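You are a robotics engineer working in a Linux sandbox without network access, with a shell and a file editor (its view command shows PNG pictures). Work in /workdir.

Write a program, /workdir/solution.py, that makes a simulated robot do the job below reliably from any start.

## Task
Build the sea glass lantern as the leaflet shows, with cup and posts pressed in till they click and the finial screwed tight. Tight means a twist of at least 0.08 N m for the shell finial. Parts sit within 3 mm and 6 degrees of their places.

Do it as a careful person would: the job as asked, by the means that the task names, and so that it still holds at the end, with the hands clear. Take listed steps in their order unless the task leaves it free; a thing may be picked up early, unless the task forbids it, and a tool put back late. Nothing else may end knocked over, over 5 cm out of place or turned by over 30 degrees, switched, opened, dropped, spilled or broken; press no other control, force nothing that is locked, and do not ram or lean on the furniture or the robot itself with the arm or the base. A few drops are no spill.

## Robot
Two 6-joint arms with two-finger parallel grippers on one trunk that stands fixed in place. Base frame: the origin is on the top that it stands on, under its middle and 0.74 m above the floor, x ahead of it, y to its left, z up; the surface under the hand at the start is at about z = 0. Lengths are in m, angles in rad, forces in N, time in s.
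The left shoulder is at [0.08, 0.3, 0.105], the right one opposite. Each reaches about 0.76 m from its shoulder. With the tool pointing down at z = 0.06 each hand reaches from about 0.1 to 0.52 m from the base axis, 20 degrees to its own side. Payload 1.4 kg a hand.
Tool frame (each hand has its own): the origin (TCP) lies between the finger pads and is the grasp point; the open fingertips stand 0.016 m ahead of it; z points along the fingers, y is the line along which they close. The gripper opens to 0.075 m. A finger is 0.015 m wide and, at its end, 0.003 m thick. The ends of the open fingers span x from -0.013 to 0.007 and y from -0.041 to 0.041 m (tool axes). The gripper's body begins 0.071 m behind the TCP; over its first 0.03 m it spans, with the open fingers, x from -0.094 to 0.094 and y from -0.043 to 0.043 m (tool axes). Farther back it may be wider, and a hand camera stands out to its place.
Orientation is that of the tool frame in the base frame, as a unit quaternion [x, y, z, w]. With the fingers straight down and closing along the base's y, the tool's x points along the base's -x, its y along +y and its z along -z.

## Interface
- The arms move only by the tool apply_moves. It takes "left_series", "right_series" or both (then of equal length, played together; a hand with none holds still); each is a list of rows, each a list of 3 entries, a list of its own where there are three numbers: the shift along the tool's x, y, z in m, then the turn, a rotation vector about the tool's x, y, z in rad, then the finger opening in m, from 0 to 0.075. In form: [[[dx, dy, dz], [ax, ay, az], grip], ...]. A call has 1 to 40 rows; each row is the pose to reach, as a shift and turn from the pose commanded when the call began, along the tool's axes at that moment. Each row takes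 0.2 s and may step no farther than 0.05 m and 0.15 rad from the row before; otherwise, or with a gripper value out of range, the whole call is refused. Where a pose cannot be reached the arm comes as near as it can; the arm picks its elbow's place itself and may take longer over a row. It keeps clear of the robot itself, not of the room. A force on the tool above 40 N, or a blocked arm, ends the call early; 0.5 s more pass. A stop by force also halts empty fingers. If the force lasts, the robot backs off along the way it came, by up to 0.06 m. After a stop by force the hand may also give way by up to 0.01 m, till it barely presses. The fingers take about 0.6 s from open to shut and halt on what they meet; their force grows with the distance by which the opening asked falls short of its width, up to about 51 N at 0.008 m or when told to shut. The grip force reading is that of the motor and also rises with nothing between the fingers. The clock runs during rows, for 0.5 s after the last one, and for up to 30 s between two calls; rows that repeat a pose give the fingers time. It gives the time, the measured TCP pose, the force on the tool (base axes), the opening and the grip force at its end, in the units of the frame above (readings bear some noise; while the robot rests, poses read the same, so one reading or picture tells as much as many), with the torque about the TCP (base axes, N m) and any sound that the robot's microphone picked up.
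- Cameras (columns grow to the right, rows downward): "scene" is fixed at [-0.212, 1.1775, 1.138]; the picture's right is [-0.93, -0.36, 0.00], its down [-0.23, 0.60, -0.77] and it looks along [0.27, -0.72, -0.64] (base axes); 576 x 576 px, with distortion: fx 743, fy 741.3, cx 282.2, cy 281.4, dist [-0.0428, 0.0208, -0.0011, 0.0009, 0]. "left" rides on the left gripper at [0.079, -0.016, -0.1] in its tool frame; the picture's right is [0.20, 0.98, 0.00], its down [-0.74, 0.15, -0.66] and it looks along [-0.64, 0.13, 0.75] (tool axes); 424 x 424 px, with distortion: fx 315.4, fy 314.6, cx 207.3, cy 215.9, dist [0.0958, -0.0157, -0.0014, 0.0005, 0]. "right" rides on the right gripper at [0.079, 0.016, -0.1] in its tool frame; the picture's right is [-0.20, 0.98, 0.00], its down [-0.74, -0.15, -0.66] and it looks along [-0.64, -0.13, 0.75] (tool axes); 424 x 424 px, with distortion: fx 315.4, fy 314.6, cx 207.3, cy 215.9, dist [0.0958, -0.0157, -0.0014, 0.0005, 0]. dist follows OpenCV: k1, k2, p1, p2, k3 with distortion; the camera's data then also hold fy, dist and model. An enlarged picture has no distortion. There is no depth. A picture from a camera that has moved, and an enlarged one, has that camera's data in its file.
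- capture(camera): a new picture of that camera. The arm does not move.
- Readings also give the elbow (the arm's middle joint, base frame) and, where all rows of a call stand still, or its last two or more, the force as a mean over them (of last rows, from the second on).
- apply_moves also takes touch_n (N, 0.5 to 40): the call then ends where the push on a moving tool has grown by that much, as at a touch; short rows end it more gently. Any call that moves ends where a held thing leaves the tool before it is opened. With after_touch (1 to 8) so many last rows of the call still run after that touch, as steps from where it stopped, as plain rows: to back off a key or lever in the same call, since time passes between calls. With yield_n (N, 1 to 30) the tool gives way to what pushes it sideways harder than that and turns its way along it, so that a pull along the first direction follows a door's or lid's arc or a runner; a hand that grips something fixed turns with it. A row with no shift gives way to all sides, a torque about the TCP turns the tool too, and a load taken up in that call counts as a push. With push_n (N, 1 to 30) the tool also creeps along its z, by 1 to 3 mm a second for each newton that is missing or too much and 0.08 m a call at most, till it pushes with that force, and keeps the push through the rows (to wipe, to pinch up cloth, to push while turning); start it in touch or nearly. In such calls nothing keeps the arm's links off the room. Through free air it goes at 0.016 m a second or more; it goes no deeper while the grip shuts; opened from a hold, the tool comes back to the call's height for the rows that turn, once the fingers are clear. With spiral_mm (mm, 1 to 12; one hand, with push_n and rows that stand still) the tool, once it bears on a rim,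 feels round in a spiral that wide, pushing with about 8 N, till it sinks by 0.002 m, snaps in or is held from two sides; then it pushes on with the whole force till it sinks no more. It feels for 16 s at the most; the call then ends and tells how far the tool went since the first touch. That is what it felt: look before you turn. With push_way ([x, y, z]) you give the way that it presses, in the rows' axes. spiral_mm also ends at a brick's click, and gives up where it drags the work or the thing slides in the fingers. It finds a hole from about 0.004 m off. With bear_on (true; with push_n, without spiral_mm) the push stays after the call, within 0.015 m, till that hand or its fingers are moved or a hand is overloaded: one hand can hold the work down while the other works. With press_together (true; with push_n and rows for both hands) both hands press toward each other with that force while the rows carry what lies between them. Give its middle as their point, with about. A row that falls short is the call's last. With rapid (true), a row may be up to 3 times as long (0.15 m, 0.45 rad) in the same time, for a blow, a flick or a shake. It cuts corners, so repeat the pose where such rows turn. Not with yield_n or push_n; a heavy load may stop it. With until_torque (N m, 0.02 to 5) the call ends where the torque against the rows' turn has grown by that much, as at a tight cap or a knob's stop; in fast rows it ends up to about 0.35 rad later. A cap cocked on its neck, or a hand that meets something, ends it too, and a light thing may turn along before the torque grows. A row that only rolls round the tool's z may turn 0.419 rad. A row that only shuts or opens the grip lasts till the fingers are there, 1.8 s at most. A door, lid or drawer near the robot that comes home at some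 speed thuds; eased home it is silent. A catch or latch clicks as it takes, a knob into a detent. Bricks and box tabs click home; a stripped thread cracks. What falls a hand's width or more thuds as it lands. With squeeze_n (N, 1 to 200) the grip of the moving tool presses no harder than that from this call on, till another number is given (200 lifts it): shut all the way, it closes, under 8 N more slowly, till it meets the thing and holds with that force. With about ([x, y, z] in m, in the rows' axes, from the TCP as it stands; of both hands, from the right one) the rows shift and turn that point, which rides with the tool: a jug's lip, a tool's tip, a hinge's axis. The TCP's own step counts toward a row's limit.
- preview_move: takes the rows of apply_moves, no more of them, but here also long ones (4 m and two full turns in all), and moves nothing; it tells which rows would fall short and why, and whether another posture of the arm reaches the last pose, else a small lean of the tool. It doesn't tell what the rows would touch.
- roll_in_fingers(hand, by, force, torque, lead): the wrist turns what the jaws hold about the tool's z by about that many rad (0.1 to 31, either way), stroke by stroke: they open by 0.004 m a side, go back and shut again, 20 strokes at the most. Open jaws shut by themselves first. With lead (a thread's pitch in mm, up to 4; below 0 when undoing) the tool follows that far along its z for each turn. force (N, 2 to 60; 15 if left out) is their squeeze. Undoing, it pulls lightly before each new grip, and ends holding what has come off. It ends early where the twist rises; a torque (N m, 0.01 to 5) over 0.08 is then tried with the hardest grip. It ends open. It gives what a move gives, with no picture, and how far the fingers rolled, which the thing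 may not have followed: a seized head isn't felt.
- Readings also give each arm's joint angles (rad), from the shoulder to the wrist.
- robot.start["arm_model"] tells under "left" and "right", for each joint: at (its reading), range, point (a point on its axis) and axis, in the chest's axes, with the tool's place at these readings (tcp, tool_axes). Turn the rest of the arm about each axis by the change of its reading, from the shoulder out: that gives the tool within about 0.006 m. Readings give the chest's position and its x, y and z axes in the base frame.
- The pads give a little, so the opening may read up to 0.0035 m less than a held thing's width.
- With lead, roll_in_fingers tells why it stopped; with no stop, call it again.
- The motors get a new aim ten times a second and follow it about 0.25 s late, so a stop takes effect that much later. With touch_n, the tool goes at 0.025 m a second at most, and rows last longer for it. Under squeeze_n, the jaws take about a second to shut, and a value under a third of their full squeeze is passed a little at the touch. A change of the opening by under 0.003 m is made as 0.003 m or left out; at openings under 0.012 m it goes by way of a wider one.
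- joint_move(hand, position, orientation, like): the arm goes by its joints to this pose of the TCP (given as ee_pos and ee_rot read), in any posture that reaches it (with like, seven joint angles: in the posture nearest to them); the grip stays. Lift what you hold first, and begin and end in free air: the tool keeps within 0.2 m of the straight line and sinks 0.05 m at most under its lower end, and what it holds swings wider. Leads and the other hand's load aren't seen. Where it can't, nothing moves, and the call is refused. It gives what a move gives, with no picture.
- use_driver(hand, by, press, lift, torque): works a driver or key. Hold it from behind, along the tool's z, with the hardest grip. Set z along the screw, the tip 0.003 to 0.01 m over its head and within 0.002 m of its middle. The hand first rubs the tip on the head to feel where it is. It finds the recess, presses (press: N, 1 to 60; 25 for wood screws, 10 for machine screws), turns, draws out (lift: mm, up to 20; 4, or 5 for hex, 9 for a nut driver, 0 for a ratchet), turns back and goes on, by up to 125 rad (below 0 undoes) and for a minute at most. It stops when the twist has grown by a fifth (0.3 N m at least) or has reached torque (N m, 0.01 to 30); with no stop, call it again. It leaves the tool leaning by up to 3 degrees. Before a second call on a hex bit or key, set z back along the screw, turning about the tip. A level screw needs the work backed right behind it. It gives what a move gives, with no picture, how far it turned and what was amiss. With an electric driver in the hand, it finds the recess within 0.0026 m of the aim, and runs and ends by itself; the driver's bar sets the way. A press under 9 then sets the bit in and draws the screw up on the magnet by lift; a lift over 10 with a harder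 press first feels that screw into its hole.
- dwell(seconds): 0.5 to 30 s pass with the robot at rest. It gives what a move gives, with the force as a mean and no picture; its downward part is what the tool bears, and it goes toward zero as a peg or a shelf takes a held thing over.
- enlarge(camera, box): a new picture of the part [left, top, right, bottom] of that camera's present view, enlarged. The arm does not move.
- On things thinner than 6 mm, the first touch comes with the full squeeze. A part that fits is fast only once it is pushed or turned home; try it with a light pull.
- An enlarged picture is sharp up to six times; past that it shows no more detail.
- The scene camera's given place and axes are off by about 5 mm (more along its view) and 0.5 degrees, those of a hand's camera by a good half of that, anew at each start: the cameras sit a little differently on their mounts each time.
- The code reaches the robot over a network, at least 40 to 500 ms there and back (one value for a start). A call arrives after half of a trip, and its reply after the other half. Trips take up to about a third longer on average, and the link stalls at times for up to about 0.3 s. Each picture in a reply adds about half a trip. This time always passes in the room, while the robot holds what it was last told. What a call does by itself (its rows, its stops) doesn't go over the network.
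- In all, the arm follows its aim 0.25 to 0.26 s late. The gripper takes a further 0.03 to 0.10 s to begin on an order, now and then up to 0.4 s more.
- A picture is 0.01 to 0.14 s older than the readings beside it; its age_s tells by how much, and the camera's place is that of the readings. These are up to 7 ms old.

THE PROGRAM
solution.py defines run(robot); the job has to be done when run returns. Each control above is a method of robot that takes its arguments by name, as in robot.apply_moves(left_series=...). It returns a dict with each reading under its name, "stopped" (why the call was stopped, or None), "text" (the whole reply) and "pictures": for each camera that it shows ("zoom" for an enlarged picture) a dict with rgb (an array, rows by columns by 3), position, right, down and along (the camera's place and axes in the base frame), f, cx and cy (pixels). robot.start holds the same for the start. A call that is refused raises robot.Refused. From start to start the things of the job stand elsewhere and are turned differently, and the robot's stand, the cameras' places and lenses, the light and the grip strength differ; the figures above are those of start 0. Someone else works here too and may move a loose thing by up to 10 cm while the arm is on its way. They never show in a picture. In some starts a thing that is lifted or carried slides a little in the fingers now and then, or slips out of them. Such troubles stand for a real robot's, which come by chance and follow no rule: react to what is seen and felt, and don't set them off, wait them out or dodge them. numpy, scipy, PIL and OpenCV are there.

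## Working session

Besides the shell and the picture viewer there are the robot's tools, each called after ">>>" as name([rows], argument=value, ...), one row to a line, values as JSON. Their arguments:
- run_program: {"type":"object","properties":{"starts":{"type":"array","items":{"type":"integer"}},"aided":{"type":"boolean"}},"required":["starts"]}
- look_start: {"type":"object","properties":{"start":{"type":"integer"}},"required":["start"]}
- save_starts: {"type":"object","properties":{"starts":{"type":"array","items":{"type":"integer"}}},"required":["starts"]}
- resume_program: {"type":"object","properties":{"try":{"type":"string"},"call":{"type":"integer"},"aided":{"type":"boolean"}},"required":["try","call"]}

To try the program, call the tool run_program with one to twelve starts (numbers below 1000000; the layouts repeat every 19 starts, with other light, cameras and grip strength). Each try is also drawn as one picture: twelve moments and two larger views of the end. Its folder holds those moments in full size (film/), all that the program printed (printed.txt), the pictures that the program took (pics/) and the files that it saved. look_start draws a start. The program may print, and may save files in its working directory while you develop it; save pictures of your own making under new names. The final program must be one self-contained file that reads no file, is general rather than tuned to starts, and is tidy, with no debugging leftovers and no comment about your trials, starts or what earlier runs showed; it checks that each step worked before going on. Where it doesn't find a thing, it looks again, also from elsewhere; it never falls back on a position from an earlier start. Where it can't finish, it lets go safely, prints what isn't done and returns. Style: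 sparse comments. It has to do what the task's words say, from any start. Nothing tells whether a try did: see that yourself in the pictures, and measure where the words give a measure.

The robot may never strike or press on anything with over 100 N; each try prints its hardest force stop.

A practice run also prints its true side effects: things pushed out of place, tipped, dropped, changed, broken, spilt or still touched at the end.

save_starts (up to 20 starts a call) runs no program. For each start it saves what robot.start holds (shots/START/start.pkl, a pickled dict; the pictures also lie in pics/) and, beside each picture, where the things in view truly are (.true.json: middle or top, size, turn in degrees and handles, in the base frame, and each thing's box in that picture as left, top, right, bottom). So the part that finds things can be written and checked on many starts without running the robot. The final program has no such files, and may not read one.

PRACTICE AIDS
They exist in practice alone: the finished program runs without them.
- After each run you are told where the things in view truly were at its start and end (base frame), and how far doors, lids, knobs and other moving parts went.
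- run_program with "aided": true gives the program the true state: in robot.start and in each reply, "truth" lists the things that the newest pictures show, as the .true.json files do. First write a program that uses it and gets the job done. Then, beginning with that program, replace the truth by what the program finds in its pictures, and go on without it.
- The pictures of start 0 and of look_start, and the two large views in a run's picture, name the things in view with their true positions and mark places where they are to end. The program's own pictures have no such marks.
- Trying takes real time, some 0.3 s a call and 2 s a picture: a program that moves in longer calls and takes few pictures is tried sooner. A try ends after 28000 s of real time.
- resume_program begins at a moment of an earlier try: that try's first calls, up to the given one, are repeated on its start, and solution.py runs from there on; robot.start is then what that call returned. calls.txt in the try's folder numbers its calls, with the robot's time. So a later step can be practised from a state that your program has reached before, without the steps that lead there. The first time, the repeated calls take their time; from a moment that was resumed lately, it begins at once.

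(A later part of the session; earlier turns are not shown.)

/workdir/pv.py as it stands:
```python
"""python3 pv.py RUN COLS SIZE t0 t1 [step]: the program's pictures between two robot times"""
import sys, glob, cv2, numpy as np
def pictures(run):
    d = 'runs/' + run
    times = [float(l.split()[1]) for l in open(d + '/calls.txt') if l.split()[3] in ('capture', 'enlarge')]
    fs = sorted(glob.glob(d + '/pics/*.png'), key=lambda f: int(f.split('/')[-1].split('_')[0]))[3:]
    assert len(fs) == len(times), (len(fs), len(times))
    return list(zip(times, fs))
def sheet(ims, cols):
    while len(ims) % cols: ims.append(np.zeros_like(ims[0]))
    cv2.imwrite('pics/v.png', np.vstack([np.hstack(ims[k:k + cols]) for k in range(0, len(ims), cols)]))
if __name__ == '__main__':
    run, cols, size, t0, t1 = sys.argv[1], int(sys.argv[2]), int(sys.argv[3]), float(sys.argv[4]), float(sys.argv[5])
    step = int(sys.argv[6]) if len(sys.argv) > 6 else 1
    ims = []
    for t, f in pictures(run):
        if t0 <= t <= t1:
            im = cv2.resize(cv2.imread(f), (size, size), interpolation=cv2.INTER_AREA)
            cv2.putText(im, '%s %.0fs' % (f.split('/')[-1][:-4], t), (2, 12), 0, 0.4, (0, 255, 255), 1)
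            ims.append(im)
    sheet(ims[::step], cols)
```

>>> run_program(starts=[131,132,133,134,135,136,137,138,139,140,141,142])

```text
start 131: the program ran to its end; ended at 1201 s after 647 calls; force stops 0; side effects: none; picture: runs/043_start131/film.png
truly, at the start (base frame, m): lantern base middle [0.336, -0.113, 0.017], turned 9.0 degrees; sea glass pane middle [0.426, -0.268, 0.057], turned 8.0 degrees; sea glass pane middle [0.437, -0.348, 0.057], turned 8.0 degrees; sea glass pane middle [0.431, -0.308, 0.057], turned 8.0 degrees; sea glass pane middle [0.443, -0.387, 0.057], turned 8.0 degrees; votive candle middle [0.241, 0.043, 0.025], turned 156.0 degrees; top frame middle [0.258, 0.275, 0.006], turned 54.0 degrees; lantern roof middle [0.298, -0.363, 0.03], turned 178.0 degrees; corner post middle [0.404, 0.181, 0.07], turned -92.0 degrees; corner post middle [0.402, 0.131, 0.07], turned -92.0 degrees; corner post middle [0.4, 0.081, 0.07], turned -92.0 degrees; candle cup middle [0.155, -0.119, 0.012], turned -84.0 degrees; shell finial middle [0.158, -0.385, 0.014], turned -86.0 degrees; post block middle [0.401, 0.106, 0.014], turned -92.0 degrees; thumb nut middle [0.545, 0.51, 0.008], turned 90.0 degrees; pane block middle [0.434, -0.328, 0.013], turned -82.0 degrees
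truly, at the end (base frame, m): lantern base middle [0.306, -0.09, 0.017], turned -4.0 degrees; sea glass pane middle [0.302, -0.138, 0.075], turned -4.0 degrees; sea glass pane middle [0.354, -0.094, 0.075], turned 86.0 degrees; sea glass pane middle [0.309, -0.042, 0.075], turned -4.0 degrees; top frame middle [0.306, -0.09, 0.132], turned -95.0 degrees; lantern roof middle [0.306, -0.09, 0.16], turned 174.0 degrees; corner post middle [0.35, -0.141, 0.074], turned 176.0 degrees; corner post middle [0.255, -0.135, 0.074], turned 176.0 degrees; corner post middle [0.261, -0.039, 0.074], turned 176.0 degrees; shell finial middle [0.306, -0.09, 0.202], turned -95.0 degrees; pane block middle [0.434, -0.328, 0.013], turned -82.0 degrees; post block middle [0.4, 0.106, 0.014], turned -92.0 degrees; thumb nut middle [0.545, 0.51, 0.008], turned 90.0 degrees; wick bar middle [0.48, 0.58, 0.007], turned -90.0 degrees

start 132: the program ran to its end; ended at 1137 s after 632 calls; force stops 0; side effects: none; picture: runs/043_start132/film.png
truly, at the start (base frame, m): lantern base middle [0.367, 0.038, 0.017], turned -98.0 degrees; sea glass pane middle [0.42, -0.155, 0.057], turned 7.0 degrees; sea glass pane middle [0.43, -0.235, 0.057], turned 7.0 degrees; sea glass pane middle [0.425, -0.195, 0.057], turned 7.0 degrees; sea glass pane middle [0.435, -0.274, 0.057], turned 7.0 degrees; votive candle middle [0.188, 0.031, 0.025], turned -30.0 degrees; top frame middle [0.237, 0.377, 0.006], turned -75.0 degrees; lantern roof middle [0.162, -0.098, 0.03], turned 40.0 degrees; corner post middle [0.417, 0.334, 0.07], turned -101.0 degrees; corner post middle [0.408, 0.285, 0.07], turned -101.0 degrees; corner post middle [0.399, 0.236, 0.07], turned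 -101.0 degrees; corner post middle [0.389, 0.187, 0.07], turned -101.0 degrees; candle cup middle [0.227, 0.157, 0.012], turned 137.0 degrees; shell finial middle [0.145, -0.301, 0.014], turned -157.0 degrees; pane block middle [0.428, -0.215, 0.013], turned -83.0 degrees; post block middle [0.403, 0.26, 0.014], turned -101.0 degrees
truly, at the end (base frame, m): lantern base middle [0.326, 0.045, 0.017], turned -83.0 degrees; sea glass pane middle [0.332, -0.003, 0.075], turned 7.0 degrees; sea glass pane middle [0.373, 0.05, 0.075], turned 97.0 degrees; sea glass pane middle [0.319, 0.092, 0.075], turned 7.0 degrees; sea glass pane middle [0.279, 0.038, 0.075], turned 97.0 degrees; top frame middle [0.326, 0.045, 0.132], turned 97.0 degrees; lantern roof middle [0.326, 0.045, 0.16], turned 6.0 degrees; corner post middle [0.379, 0.003, 0.074], turned -173.0 degrees; corner post middle [0.284, -0.009, 0.074], turned -172.0 degrees; corner post middle [0.272, 0.086, 0.074], turned -172.0 degrees; shell finial middle [0.326, 0.045, 0.202], turned -77.0 degrees; post block middle [0.403, 0.26, 0.014], turned -101.0 degrees; pane block middle [0.428, -0.215, 0.013], turned -83.0 degrees; lantern leaflet middle [0.608, 0.082, 0.133], turned -90.0 degrees

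start 133: the program ran to its end; ended at 1008 s after 566 calls; force stops 0; side effects: none; picture: runs/043_start133/film.png
truly, at the start (base frame, m): lantern base middle [0.213, 0.05, 0.017], turned 94.0 degrees; sea glass pane middle [0.327, -0.299, 0.057], turned -26.0 degrees; sea glass pane middle [0.292, -0.371, 0.057], turned -26.0 degrees; sea glass pane middle [0.31, -0.335, 0.057], turned -26.0 degrees; sea glass pane middle [0.275, -0.407, 0.057], turned -26.0 degrees; votive candle middle [0.386, 0.297, 0.025], turned 121.0 degrees; top frame middle [0.193, 0.246, 0.006], turned 1.0 degrees; lantern roof middle [0.216, -0.125, 0.03], turned -54.0 degrees; corner post middle [0.413, 0.197, 0.07], turned -90.0 degrees; corner post middle [0.413, 0.147, 0.07], turned -90.0 degrees; corner post middle [0.413, 0.097, 0.07], turned -90.0 degrees; corner post middle [0.413, 0.047, 0.07], turned -90.0 degrees; candle cup middle [0.445, -0.032, 0.012], turned 79.0 degrees; shell finial middle [0.441, -0.13, 0.014], turned 75.0 degrees; pane block middle [0.301, -0.353, 0.013], turned -116.0 degrees; post block middle [0.413, 0.122, 0.014], turned -90.0 degrees
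truly, at the end (base frame, m): lantern base middle [0.2, 0.051, 0.017], turned 114.0 degrees; sea glass pane middle [0.219, 0.007, 0.075], turned 24.0 degrees; sea glass pane middle [0.157, 0.032, 0.075], turned 113.0 degrees; sea glass pane middle [0.181, 0.095, 0.075], turned 24.0 degrees; sea glass pane middle [0.244, 0.07, 0.075], turned 114.0 degrees; top frame middle [0.2, 0.051, 0.132], turned -67.0 degrees; lantern roof middle [0.2, 0.051, 0.16], turned -68.0 degrees; corner post middle [0.176, -0.012, 0.074], turned -156.0 degrees; corner post middle [0.137, 0.076, 0.074], turned -156.0 degrees; corner post middle [0.264, 0.026, 0.074], turned -156.0 degrees; corner post middle [0.225, 0.114, 0.074], turned -156.0 degrees; shell finial middle [0.2, 0.051, 0.202], turned -60.0 degrees; pane block middle [0.301, -0.353, 0.013], turned -116.0 degrees; post block middle [0.413, 0.122, 0.014], turned -90.0 degrees; lantern leaflet middle [0.619, -0.09, 0.133], turned -90.0 degrees

start 134: the program ran to its end; ended at 1319 s after 616 calls; force stops 0; side effects: none; picture: runs/043_start134/film.png
truly, at the start (base frame, m): lantern base middle [0.331, -0.098, 0.017], turned -101.0 degrees; sea glass pane middle [0.449, -0.323, 0.057], turned 1.0 degrees; sea glass pane middle [0.451, -0.403, 0.057], turned 1.0 degrees; sea glass pane middle [0.45, -0.363, 0.057], turned 1.0 degrees; sea glass pane middle [0.452, -0.443, 0.057], turned 1.0 degrees; votive candle middle [0.317, 0.035, 0.025], turned -177.0 degrees; top frame middle [0.294, 0.229, 0.006], turned 45.0 degrees; lantern roof middle [0.322, -0.347, 0.03], turned 0.0 degrees; corner post middle [0.461, 0.186, 0.07], turned -100.0 degrees; corner post middle [0.453, 0.137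, 0.07], turned -100.0 degrees; corner post middle [0.444, 0.088, 0.07], turned -100.0 degrees; corner post middle [0.435, 0.039, 0.07], turned -100.0 degrees; candle cup middle [0.152, 0.011, 0.012], turned 44.0 degrees; shell finial middle [0.315, -0.475, 0.014], turned 107.0 degrees; post block middle [0.448, 0.112, 0.014], turned -100.0 degrees; pane block middle [0.451, -0.383, 0.013], turned -89.0 degrees
truly, at the end (base frame, m): lantern base middle [0.331, -0.098, 0.017], turned -101.0 degrees; sea glass pane middle [0.322, -0.145, 0.075], turned -11.0 degrees; sea glass pane middle [0.378, -0.107, 0.075], turned 79.0 degrees; sea glass pane middle [0.284, -0.089, 0.075], turned 79.0 degrees; top frame middle [0.331, -0.098, 0.132], turned 79.0 degrees; lantern roof middle [0.331, -0.098, 0.16], turned 78.0 degrees; corner post middle [0.369, -0.154, 0.074], turned -102.0 degrees; corner post middle [0.387, -0.06, 0.074], turned -101.0 degrees; corner post middle [0.275, -0.137, 0.074], turned 170.0 degrees; corner post middle [0.293, -0.042, 0.074], turned -100.0 degrees; shell finial middle [0.331, -0.098, 0.202], turned -63.0 degrees; pane block middle [0.45, -0.382, 0.013], turned -89.0 degrees; post block middle [0.447, 0.113, 0.014], turned -100.0 degrees; wick bar middle [0.48, 0.58, 0.007], turned -90.0 degrees; lantern leaflet middle [0.619, -0.09, 0.133], turned -90.0 degrees

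start 135: the program ran to its end; ended at 1024 s after 591 calls; force stops 0; side effects: none; picture: runs/043_start135/film.png
truly, at the start (base frame, m): lantern base middle [0.203, -0.104, 0.017], turned 6.0 degrees; sea glass pane middle [0.421, -0.287, 0.057], turned 13.0 degrees; sea glass pane middle [0.439, -0.365, 0.057], turned 13.0 degrees; sea glass pane middle [0.43, -0.326, 0.057], turned 13.0 degrees; sea glass pane middle [0.448, -0.404, 0.057], turned 13.0 degrees; votive candle middle [0.24, 0.032, 0.025], turned -134.0 degrees; top frame middle [0.201, 0.213, 0.006], turned 83.0 degrees; lantern roof middle [0.183, -0.277, 0.03], turned -173.0 degrees; corner post middle [0.377, 0.188, 0.07], turned -100.0 degrees; corner post middle [0.369, 0.139, 0.07], turned -100.0 degrees; corner post middle [0.36, 0.09, 0.07], turned -100.0 degrees; corner post middle [0.352, 0.04, 0.07], turned -100.0 degrees; candle cup middle [0.408, -0.159, 0.012], turned 162.0 degrees; shell finial middle [0.317, -0.3, 0.014], turned -106.0 degrees; pane block middle [0.435, -0.345, 0.013], turned -77.0 degrees; post block middle [0.364, 0.114, 0.014], turned -100.0 degrees
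truly, at the end (base frame, m): lantern base middle [0.203, -0.104, 0.017], turned 6.0 degrees; sea glass pane middle [0.208, -0.151, 0.075], turned 6.0 degrees; sea glass pane middle [0.156, -0.108, 0.075], turned 96.0 degrees; sea glass pane middle [0.199, -0.056, 0.075], turned 6.0 degrees; sea glass pane middle [0.251, -0.099, 0.075], turned 95.0 degrees; votive candle middle [0.203, -0.103, 0.062], turned 158.0 degrees; top frame middle [0.203, -0.104, 0.132], turned 5.0 degrees; lantern roof middle [0.203, -0.104, 0.16], turned 94.0 degrees; corner post middle [0.256, -0.147, 0.074], turned -174.0 degrees; corner post middle [0.16, -0.156, 0.074], turned -174.0 degrees; corner post middle [0.246, -0.051, 0.074], turned -174.0 degrees; corner post middle [0.151, -0.061, 0.074], turned -174.0 degrees; shell finial middle [0.203, -0.104, 0.202], turned -76.0 degrees; pane block middle [0.434, -0.345, 0.013], turned -77.0 degrees; post block middle [0.364, 0.114, 0.014], turned -100.0 degrees

start 136: the program ran to its end; ended at 1127 s after 566 calls; force stops 0; side effects: none; picture: runs/043_start136/film.png
truly, at the start (base frame, m): lantern base middle [0.184, -0.022, 0.017], turned -82.0 degrees; sea glass pane middle [0.425, -0.232, 0.057], turned -9.0 degrees; sea glass pane middle [0.412, -0.311, 0.057], turned -9.0 degrees; sea glass pane middle [0.419, -0.271, 0.057], turned -9.0 degrees; sea glass pane middle [0.406, -0.35, 0.057], turned -9.0 degrees; votive candle middle [0.16, 0.22, 0.025], turned 99.0 degrees; top frame middle [0.219, 0.346, 0.006], turned 151.0 degrees; lantern roof middle [0.402, -0.033, 0.03], turned 85.0 degrees; corner post middle [0.456, 0.254, 0.07], turned -109.0 degrees; corner post middle [0.44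, 0.206, 0.07], turned -109.0 degrees; corner post middle [0.424, 0.159, 0.07], turned -109.0 degrees; corner post middle [0.408, 0.111, 0.07], turned -109.0 degrees; candle cup middle [0.292, 0.125, 0.012], turned -119.0 degrees; shell finial middle [0.292, -0.211, 0.014], turned -61.0 degrees; pane block middle [0.416, -0.291, 0.013], turned -99.0 degrees; post block middle [0.432, 0.182, 0.014], turned -109.0 degrees
truly, at the end (base frame, m): lantern base middle [0.198, -0.032, 0.017], turned -72.0 degrees; top frame middle [0.198, -0.032, 0.132], turned 17.0 degrees; lantern roof middle [0.198, -0.032, 0.16], turned 106.0 degrees; corner post middle [0.229, 0.029, 0.074], turned -162.0 degrees; corner post middle [0.137, -0.001, 0.074], turned -162.0 degrees; corner post middle [0.167, -0.092, 0.074], turned -162.0 degrees; shell finial middle [0.198, -0.032, 0.202], turned -49.0 degrees; pane block middle [0.416, -0.291, 0.013], turned -99.0 degrees; post block middle [0.432, 0.183, 0.014], turned -108.0 degrees

start 137: the program ran to its end; ended at 1030 s after 562 calls; force stops 0; side effects: none; picture: runs/043_start137/film.png
truly, at the start (base frame, m): lantern base middle [0.259, -0.081, 0.017], turned -131.0 degrees; sea glass pane middle [0.442, -0.192, 0.057], turned -1.0 degrees; sea glass pane middle [0.44, -0.272, 0.057], turned -1.0 degrees; sea glass pane middle [0.441, -0.232, 0.057], turned -1.0 degrees; sea glass pane middle [0.439, -0.312, 0.057], turned -1.0 degrees; votive candle middle [0.241, 0.094, 0.025], turned -68.0 degrees; top frame middle [0.218, 0.315, 0.006], turned -3.0 degrees; lantern roof middle [0.282, -0.287, 0.03], turned -2.0 degrees; corner post middle [0.407, 0.208, 0.07], turned -83.0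 degrees; corner post middle [0.412, 0.158, 0.07], turned -83.0 degrees; corner post middle [0.418, 0.109, 0.07], turned -83.0 degrees; corner post middle [0.424, 0.059, 0.07], turned -83.0 degrees; candle cup middle [0.442, -0.044, 0.012], turned 89.0 degrees; shell finial middle [0.475, -0.465, 0.014], turned -96.0 degrees; pane block middle [0.44, -0.252, 0.013], turned -91.0 degrees; post block middle [0.415, 0.134, 0.014], turned -83.0 degrees
truly, at the end (base frame, m): lantern base middle [0.244, -0.07, 0.017], turned -163.0 degrees; sea glass pane middle [0.289, -0.056, 0.075], turned 107.0 degrees; sea glass pane middle [0.257, -0.116, 0.075], turned 17.0 degrees; sea glass pane middle [0.229, -0.024, 0.075], turned 17.0 degrees; top frame middle [0.244, -0.07, 0.132], turned -164.0 degrees; lantern roof middle [0.244, -0.07, 0.16], turned 105.0 degrees; corner post middle [0.184, -0.038, 0.074], turned -163.0 degrees; corner post middle [0.276, -0.01, 0.074], turned -163.0 degrees; corner post middle [0.211, -0.13, 0.074], turned -163.0 degrees; corner post middle [0.303, -0.102, 0.074], turned -163.0 degrees; shell finial middle [0.244, -0.07, 0.202], turned -66.0 degrees; pane block middle [0.44, -0.252, 0.013], turned -91.0 degrees; post block middle [0.415, 0.134, 0.014], turned -83.0 degrees; thumb nut middle [0.545, 0.51, 0.008], turned 90.0 degrees; wick bar middle [0.48, 0.58, 0.007], turned -90.0 degrees; lantern leaflet middle [0.613, -0.094, 0.133], turned -89.0 degrees

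start 138: the program ran to its end; ended at 996 s after 559 calls; force stops 0; side effects: none; picture: runs/043_start138/film.png
truly, at the start (base frame, m): lantern base middle [0.248, -0.122, 0.017], turned 23.0 degrees; sea glass pane middle [0.391, -0.284, 0.057], turned -9.0 degrees; sea glass pane middle [0.378, -0.362, 0.057], turned -9.0 degrees; sea glass pane middle [0.385, -0.323, 0.057], turned -9.0 degrees; sea glass pane middle [0.372, -0.402, 0.057], turned -9.0 degrees; votive candle middle [0.351, 0.052, 0.025], turned 4.0 degrees; top frame middle [0.185, 0.19, 0.006], turned -77.0 degrees; lantern roof middle [0.211, -0.364, 0.03], turned 100.0 degrees; corner post middle [0.34, 0.293, 0.07], turned -97.0 degrees; corner post middle [0.334, 0.244, 0.07], turned -97.0 degrees; corner post middle [0.329, 0.194, 0.07], turned -97.0 degrees; corner post middle [0.323, 0.144, 0.07], turned -97.0 degrees; candle cup middle [0.442, -0.099, 0.012], turned 3.0 degrees; pane block middle [0.381, -0.343, 0.013], turned -99.0 degrees; post block middle [0.332, 0.219, 0.014], turned -97.0 degrees; lantern leaflet middle [0.603, -0.112, 0.133], turned -88.0 degrees
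truly, at the end (base frame, m): lantern base middle [0.244, -0.05, 0.017], turned 16.0 degrees; sea glass pane middle [0.258, -0.096, 0.075], turned 17.0 degrees; sea glass pane middle [0.198, -0.063, 0.075], turned 106.0 degrees; sea glass pane middle [0.231, -0.003, 0.075], turned 16.0 degrees; votive candle middle [0.244, -0.05, 0.062], turned -7.0 degrees; top frame middle [0.244, -0.05, 0.132], turned -75.0 degrees; lantern roof middle [0.244, -0.05, 0.16], turned -166.0 degrees; corner post middle [0.304, -0.082, 0.074], turned -164.0 degrees; corner post middle [0.212, -0.109, 0.074], turned -164.0 degrees; corner post middle [0.277, 0.01, 0.074], turned -164.0 degrees; corner post middle [0.185, -0.017, 0.074], turned -164.0 degrees; shell finial middle [0.244, -0.05, 0.202], turned -107.0 degrees; post block middle [0.331, 0.219, 0.014], turned -97.0 degrees; pane block middle [0.381, -0.343, 0.013], turned -99.0 degrees; lantern leaflet middle [0.603, -0.112, 0.133], turned -88.0 degrees

start 139: the program ran to its end; ended at 1142 s after 579 calls; force stops 0; side effects: none; picture: runs/043_start139/film.png
truly, at the start (base frame, m): lantern base middle [0.297, 0.06, 0.017], turned 152.0 degrees; sea glass pane middle [0.447, -0.183, 0.057], turned -22.0 degrees; sea glass pane middle [0.417, -0.258, 0.057], turned -22.0 degrees; sea glass pane middle [0.432, -0.221, 0.057], turned -22.0 degrees; sea glass pane middle [0.402, -0.295, 0.057], turned -22.0 degrees; votive candle middle [0.19, 0.216, 0.025], turned 116.0 degrees; top frame middle [0.21, 0.405, 0.006], turned 66.0 degrees; lantern roof middle [0.209, -0.153, 0.03], turned -172.0 degrees; corner post middle [0.415, 0.38, 0.07], turned -117.0 degrees; corner post middle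 [0.393, 0.335, 0.07], turned -117.0 degrees; corner post middle [0.37, 0.291, 0.07], turned -117.0 degrees; corner post middle [0.348, 0.246, 0.07], turned -117.0 degrees; candle cup middle [0.467, -0.041, 0.012], turned 111.0 degrees; shell finial middle [0.565, -0.286, 0.014], turned -55.0 degrees; pane block middle [0.425, -0.239, 0.013], turned -112.0 degrees; post block middle [0.381, 0.313, 0.014], turned -117.0 degrees
truly, at the end (base frame, m): lantern base middle [0.274, 0.044, 0.017], turned 110.0 degrees; sea glass pane middle [0.229, 0.028, 0.075], turned 110.0 degrees; top frame middle [0.274, 0.044, 0.132], turned -71.0 degrees; lantern roof middle [0.274, 0.044, 0.16], turned -162.0 degrees; corner post middle [0.302, 0.106, 0.074], turned -160.0 degrees; corner post middle [0.245, -0.017, 0.074], turned -160.0 degrees; corner post middle [0.212, 0.073, 0.074], turned -160.0 degrees; shell finial middle [0.274, 0.044, 0.202], turned -32.0 degrees; post block middle [0.381, 0.313, 0.014], turned -117.0 degrees; pane block middle [0.424, -0.239, 0.013], turned -112.0 degrees
Trying again, as the candle was not where it should be.

start 140: the program ran to its end; ended at 1113 s after 618 calls; force stops 0; side effects: none; picture: runs/043_start140/film.png
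truly, at the start (base frame, m): lantern base middle [0.158, -0.079, 0.017], turned -10.0 degrees; sea glass pane middle [0.366, -0.308, 0.057], turned 6.0 degrees; sea glass pane middle [0.374, -0.388, 0.057], turned 6.0 degrees; sea glass pane middle [0.37, -0.348, 0.057], turned 6.0 degrees; sea glass pane middle [0.378, -0.428, 0.057], turned 6.0 degrees; votive candle middle [0.509, 0.174, 0.025], turned -62.0 degrees; top frame middle [0.187, 0.149, 0.006], turned -48.0 degrees; lantern roof middle [0.23, -0.299, 0.03], turned 10.0 degrees; corner post middle [0.393, 0.286, 0.07], turned -100.0 degrees; corner post middle [0.384, 0.237, 0.07], turned -100.0 degrees; corner post middle [0.376, 0.188, 0.07], turned -100.0 degrees; corner post middle [0.368, 0.138, 0.07], turned -100.0 degrees; candle cup middle [0.424, 0.023, 0.012], turned 92.0 degrees; shell finial middle [0.356, -0.176, 0.014], turned -21.0 degrees; pane block middle [0.372, -0.368, 0.013], turned -84.0 degrees; post block middle [0.38, 0.212, 0.014], turned -100.0 degrees
truly, at the end (base frame, m): lantern base middle [0.22, -0.057, 0.017], turned 4.0 degrees; sea glass pane middle [0.223, -0.104, 0.075], turned 4.0 degrees; sea glass pane middle [0.216, -0.009, 0.075], turned 4.0 degrees; sea glass pane middle [0.268, -0.053, 0.075], turned 95.0 degrees; votive candle middle [0.221, -0.057, 0.062], turned -54.0 degrees; top frame middle [0.22, -0.056, 0.132], turned -86.0 degrees; lantern roof middle [0.22, -0.056, 0.16], turned -177.0 degrees; corner post middle [0.272, -0.101, 0.074], turned -176.0 degrees; corner post middle [0.176, -0.108, 0.074], turned -176.0 degrees; corner post middle [0.264, -0.005, 0.074], turned -175.0 degrees; corner post middle [0.168, -0.012, 0.074], turned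 -175.0 degrees; shell finial middle [0.22, -0.056, 0.202], turned -117.0 degrees; pane block middle [0.372, -0.368, 0.013], turned -84.0 degrees; post block middle [0.38, 0.213, 0.014], turned -99.0 degrees; lantern leaflet middle [0.582, -0.102, 0.133], turned -86.0 degrees
Trying again, as the cup was not where it should be.

start 141: the program ran to its end; ended at 1270 s after 602 calls; force stops 0; side effects: none; picture: runs/043_start141/film.png
truly, at the start (base frame, m): lantern base middle [0.335, -0.05, 0.017], turned -3.0 degrees; sea glass pane middle [0.451, -0.305, 0.057], turned -9.0 degrees; sea glass pane middle [0.438, -0.384, 0.057], turned -9.0 degrees; sea glass pane middle [0.445, -0.344, 0.057], turned -9.0 degrees; sea glass pane middle [0.432, -0.423, 0.057], turned -9.0 degrees; votive candle middle [0.481, 0.247, 0.025], turned 5.0 degrees; top frame middle [0.22, 0.228, 0.006], turned 104.0 degrees; lantern roof middle [0.292, -0.278, 0.03], turned -94.0 degrees; corner post middle [0.401, 0.293, 0.07], turned -98.0 degrees; corner post middle [0.393, 0.244, 0.07], turned -98.0 degrees; corner post middle [0.387, 0.194, 0.07], turned -98.0 degrees; corner post middle [0.38, 0.145, 0.07], turned -98.0 degrees; candle cup middle [0.473, -0.111, 0.012], turned -20.0 degrees; shell finial middle [0.113, -0.186, 0.014], turned -25.0 degrees; pane block middle [0.441, -0.364, 0.013], turned -99.0 degrees; post block middle [0.391, 0.219, 0.014], turned -98.0 degrees
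truly, at the end (base frame, m): lantern base middle [0.335, -0.05, 0.017], turned -3.0 degrees; sea glass pane middle [0.333, -0.098, 0.075], turned -3.0 degrees; sea glass pane middle [0.287, -0.048, 0.075], turned 87.0 degrees; sea glass pane middle [0.337, -0.002, 0.075], turned -3.0 degrees; sea glass pane middle [0.383, -0.052, 0.075], turned 87.0 degrees; votive candle middle [0.334, -0.049, 0.062], turned -104.0 degrees; top frame middle [0.335, -0.05, 0.132], turned -3.0 degrees; lantern roof middle [0.335, -0.05, 0.16], turned -94.0 degrees; corner post middle [0.381, -0.1, 0.074], turned 178.0 degrees; corner post middle [0.285, -0.096, 0.074], turned 178.0 degrees; corner post middle [0.289, 0.0, 0.074], turned 177.0 degrees; shell finial middle [0.335, -0.05, 0.202], turned -56.0 degrees; post block middle [0.39, 0.219, 0.014], turned -98.0 degrees; pane block middle [0.441, -0.364, 0.013], turned -99.0 degrees; thumb nut middle [0.545, 0.51, 0.008], turned 90.0 degrees; wick bar middle [0.48, 0.58, 0.007], turned -90.0 degrees

start 142: the program ran to its end; ended at 1161 s after 646 calls; force stops 0; side effects: none; picture: runs/043_start142/film.png
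truly, at the start (base frame, m): lantern base middle [0.284, -0.199, 0.017], turned 84.0 degrees; sea glass pane middle [0.36, -0.345, 0.057], turned 0.0 degrees; sea glass pane middle [0.36, -0.425, 0.057], turned 0.0 degrees; sea glass pane middle [0.36, -0.385, 0.057], turned 0.0 degrees; sea glass pane middle [0.361, -0.465, 0.057], turned 0.0 degrees; top frame middle [0.228, 0.206, 0.006], turned 30.0 degrees; lantern roof middle [0.206, -0.368, 0.03], turned 113.0 degrees; corner post middle [0.424, 0.238, 0.07], turned -106.0 degrees; corner post middle [0.41, 0.19, 0.07], turned -106.0 degrees; corner post middle [0.396, 0.142, 0.07], turned -106.0 degrees; corner post middle [0.382, 0.094, 0.07], turned -106.0 degrees; candle cup middle [0.27, -0.016, 0.012], turned 174.0 degrees; shell finial middle [0.603, -0.475, 0.014], turned -172.0 degrees; post block middle [0.403, 0.166, 0.014], turned -106.0 degrees; pane block middle [0.36, -0.405, 0.013], turned -90.0 degrees; thumb nut middle [0.545, 0.51, 0.008], turned 90.0 degrees
truly, at the end (base frame, m): lantern base middle [0.283, -0.151, 0.017], turned 87.0 degrees; sea glass pane middle [0.285, -0.103, 0.075], turned -3.0 degrees; sea glass pane middle [0.235, -0.149, 0.075], turned 87.0 degrees; sea glass pane middle [0.28, -0.199, 0.075], turned -3.0 degrees; sea glass pane middle [0.331, -0.154, 0.075], turned 87.0 degrees; top frame middle [0.283, -0.151, 0.132], turned -4.0 degrees; lantern roof middle [0.283, -0.151, 0.16], turned 175.0 degrees; corner post middle [0.232, -0.197, 0.074], turned 177.0 degrees; corner post middle [0.328, -0.202, 0.074], turned 177.0 degrees; corner post middle [0.237, -0.101, 0.074], turned 177.0 degrees; shell finial middle [0.283, -0.151, 0.202], turned -153.0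 degrees; pane block middle [0.36, -0.405, 0.013], turned -90.0 degrees; post block middle [0.402, 0.166, 0.014], turned -106.0 degrees
```

```bash
cd /workdir && grep -H . runs/043_start*/printed.txt; python3 colours.py 043 131:0.306,-0.09 132:0.326,0.045 133:0.2,0.051 134:0.331,-0.098 135:0.203,-0.104 136:0.198,-0.032 137:0.244,-0.07 138:0.244,-0.05 139:0.274,0.044 140:0.22,-0.057 141:0.335,-0.05 142:0.283,-0.151 && cp pics/v.png pics/v2.png && python3 - <<'EOF'
from pv import *
ims=[]
for s in range(131,143):
    f=sorted(glob.glob(f'runs/043_start{s}/film/*.png'))[-1]
    im=cv2.resize(cv2.imread(f),(340,340),interpolation=cv2.INTER_AREA); cv2.putText(im,str(s),(4,18),0,0.6,(0,255,255),2); ims.append(im)
sheet(ims,4)
EOF
for s in 139 140; do echo -n "$s: "; grep capture runs/043_start$s/calls.txt | awk '{printf "%d ", $2}' | cut -c1-200; echo; done; cmp solution.py old/final_043.py && cmp solution.py runs/043_start142/solution.py && echo same
```

```text
runs/043_start139/printed.txt:Trying again, as the candle was not where it should be.
runs/043_start140/printed.txt:Trying again, as the cup was not where it should be.
139: 9 27 29 42 42 43 53 54 61 75 76 87 94 100 102 109 115 123 129 135 191 227 236 246 266 302 341 385 428 479 537 538 587 638 705 726 735 740 

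140: 9 19 29 33 43 56 67 70 77 83 86 90 96 133 143 163 199 231 298 344 386 434 481 523 579 624 639 642 

same
```

View /workdir/pics/v2.png

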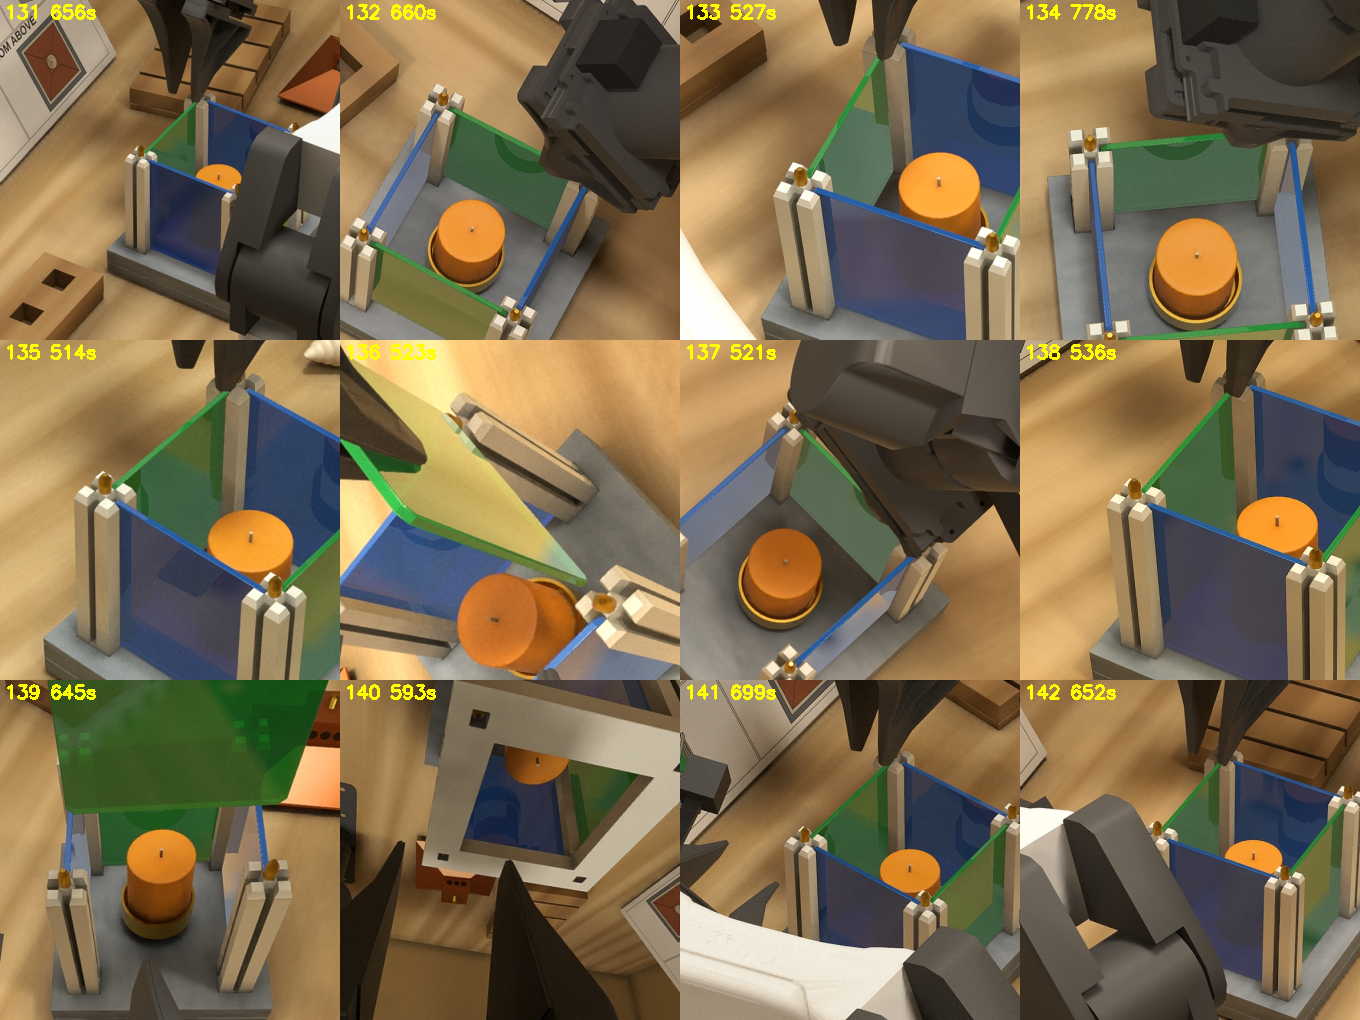

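View /workdir/pics/v.png

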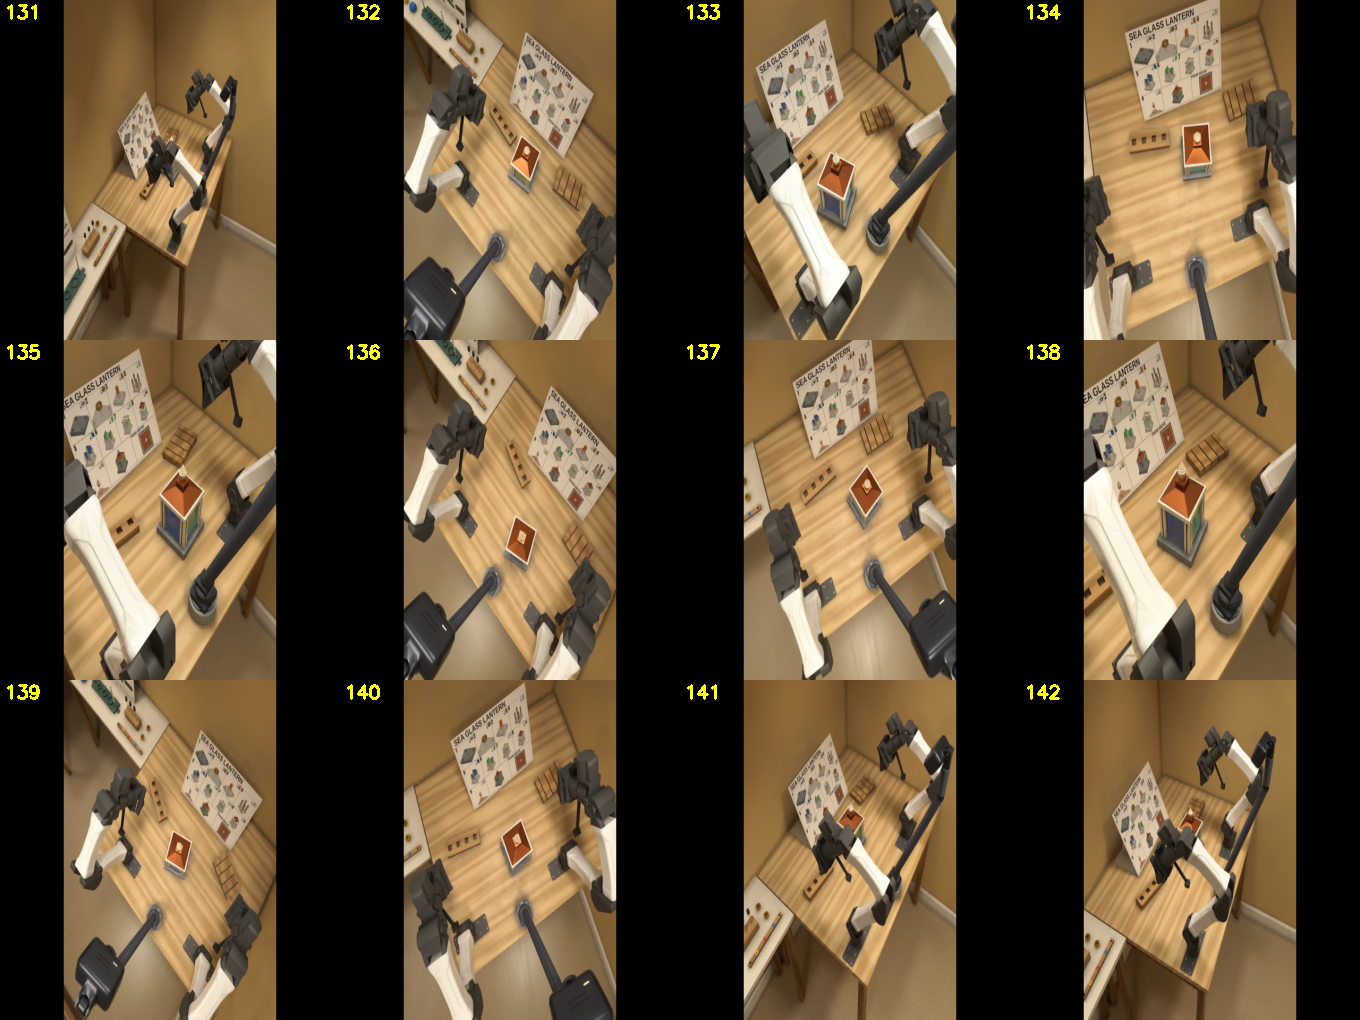

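```bash
cd /workdir && python3 - <<'EOF'
from pv import *
ims=[]
for s,t0,t1 in ((139,215,244),(140,120,150)):
    row=[]
    for t,f in pictures(f'043_start{s}'):
        if t0<=t<=t1:
            im=cv2.resize(cv2.imread(f),(230,230),interpolation=cv2.INTER_AREA); cv2.putText(im,'%d %.0fs'%(s,t),(2,14),0,0.5,(0,255,255),1); row.append(im)
    row=row[:12]
    while len(row)%6: row.append(np.zeros((230,230,3),np.uint8))
    ims+=row
sheet(ims,6)
EOF
```

```text
(no output)
```

View /workdir/pics/v.png

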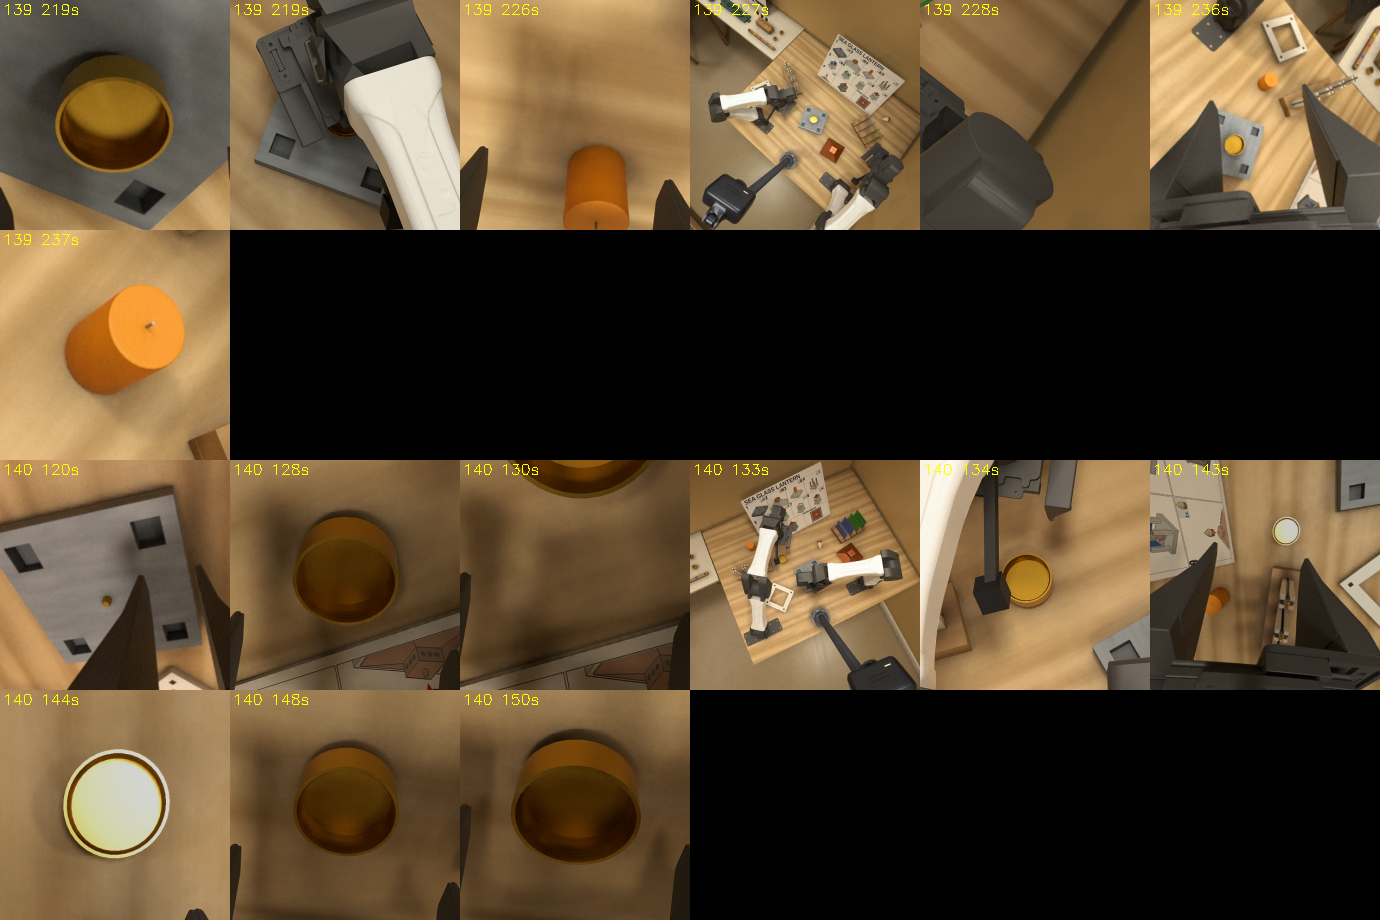

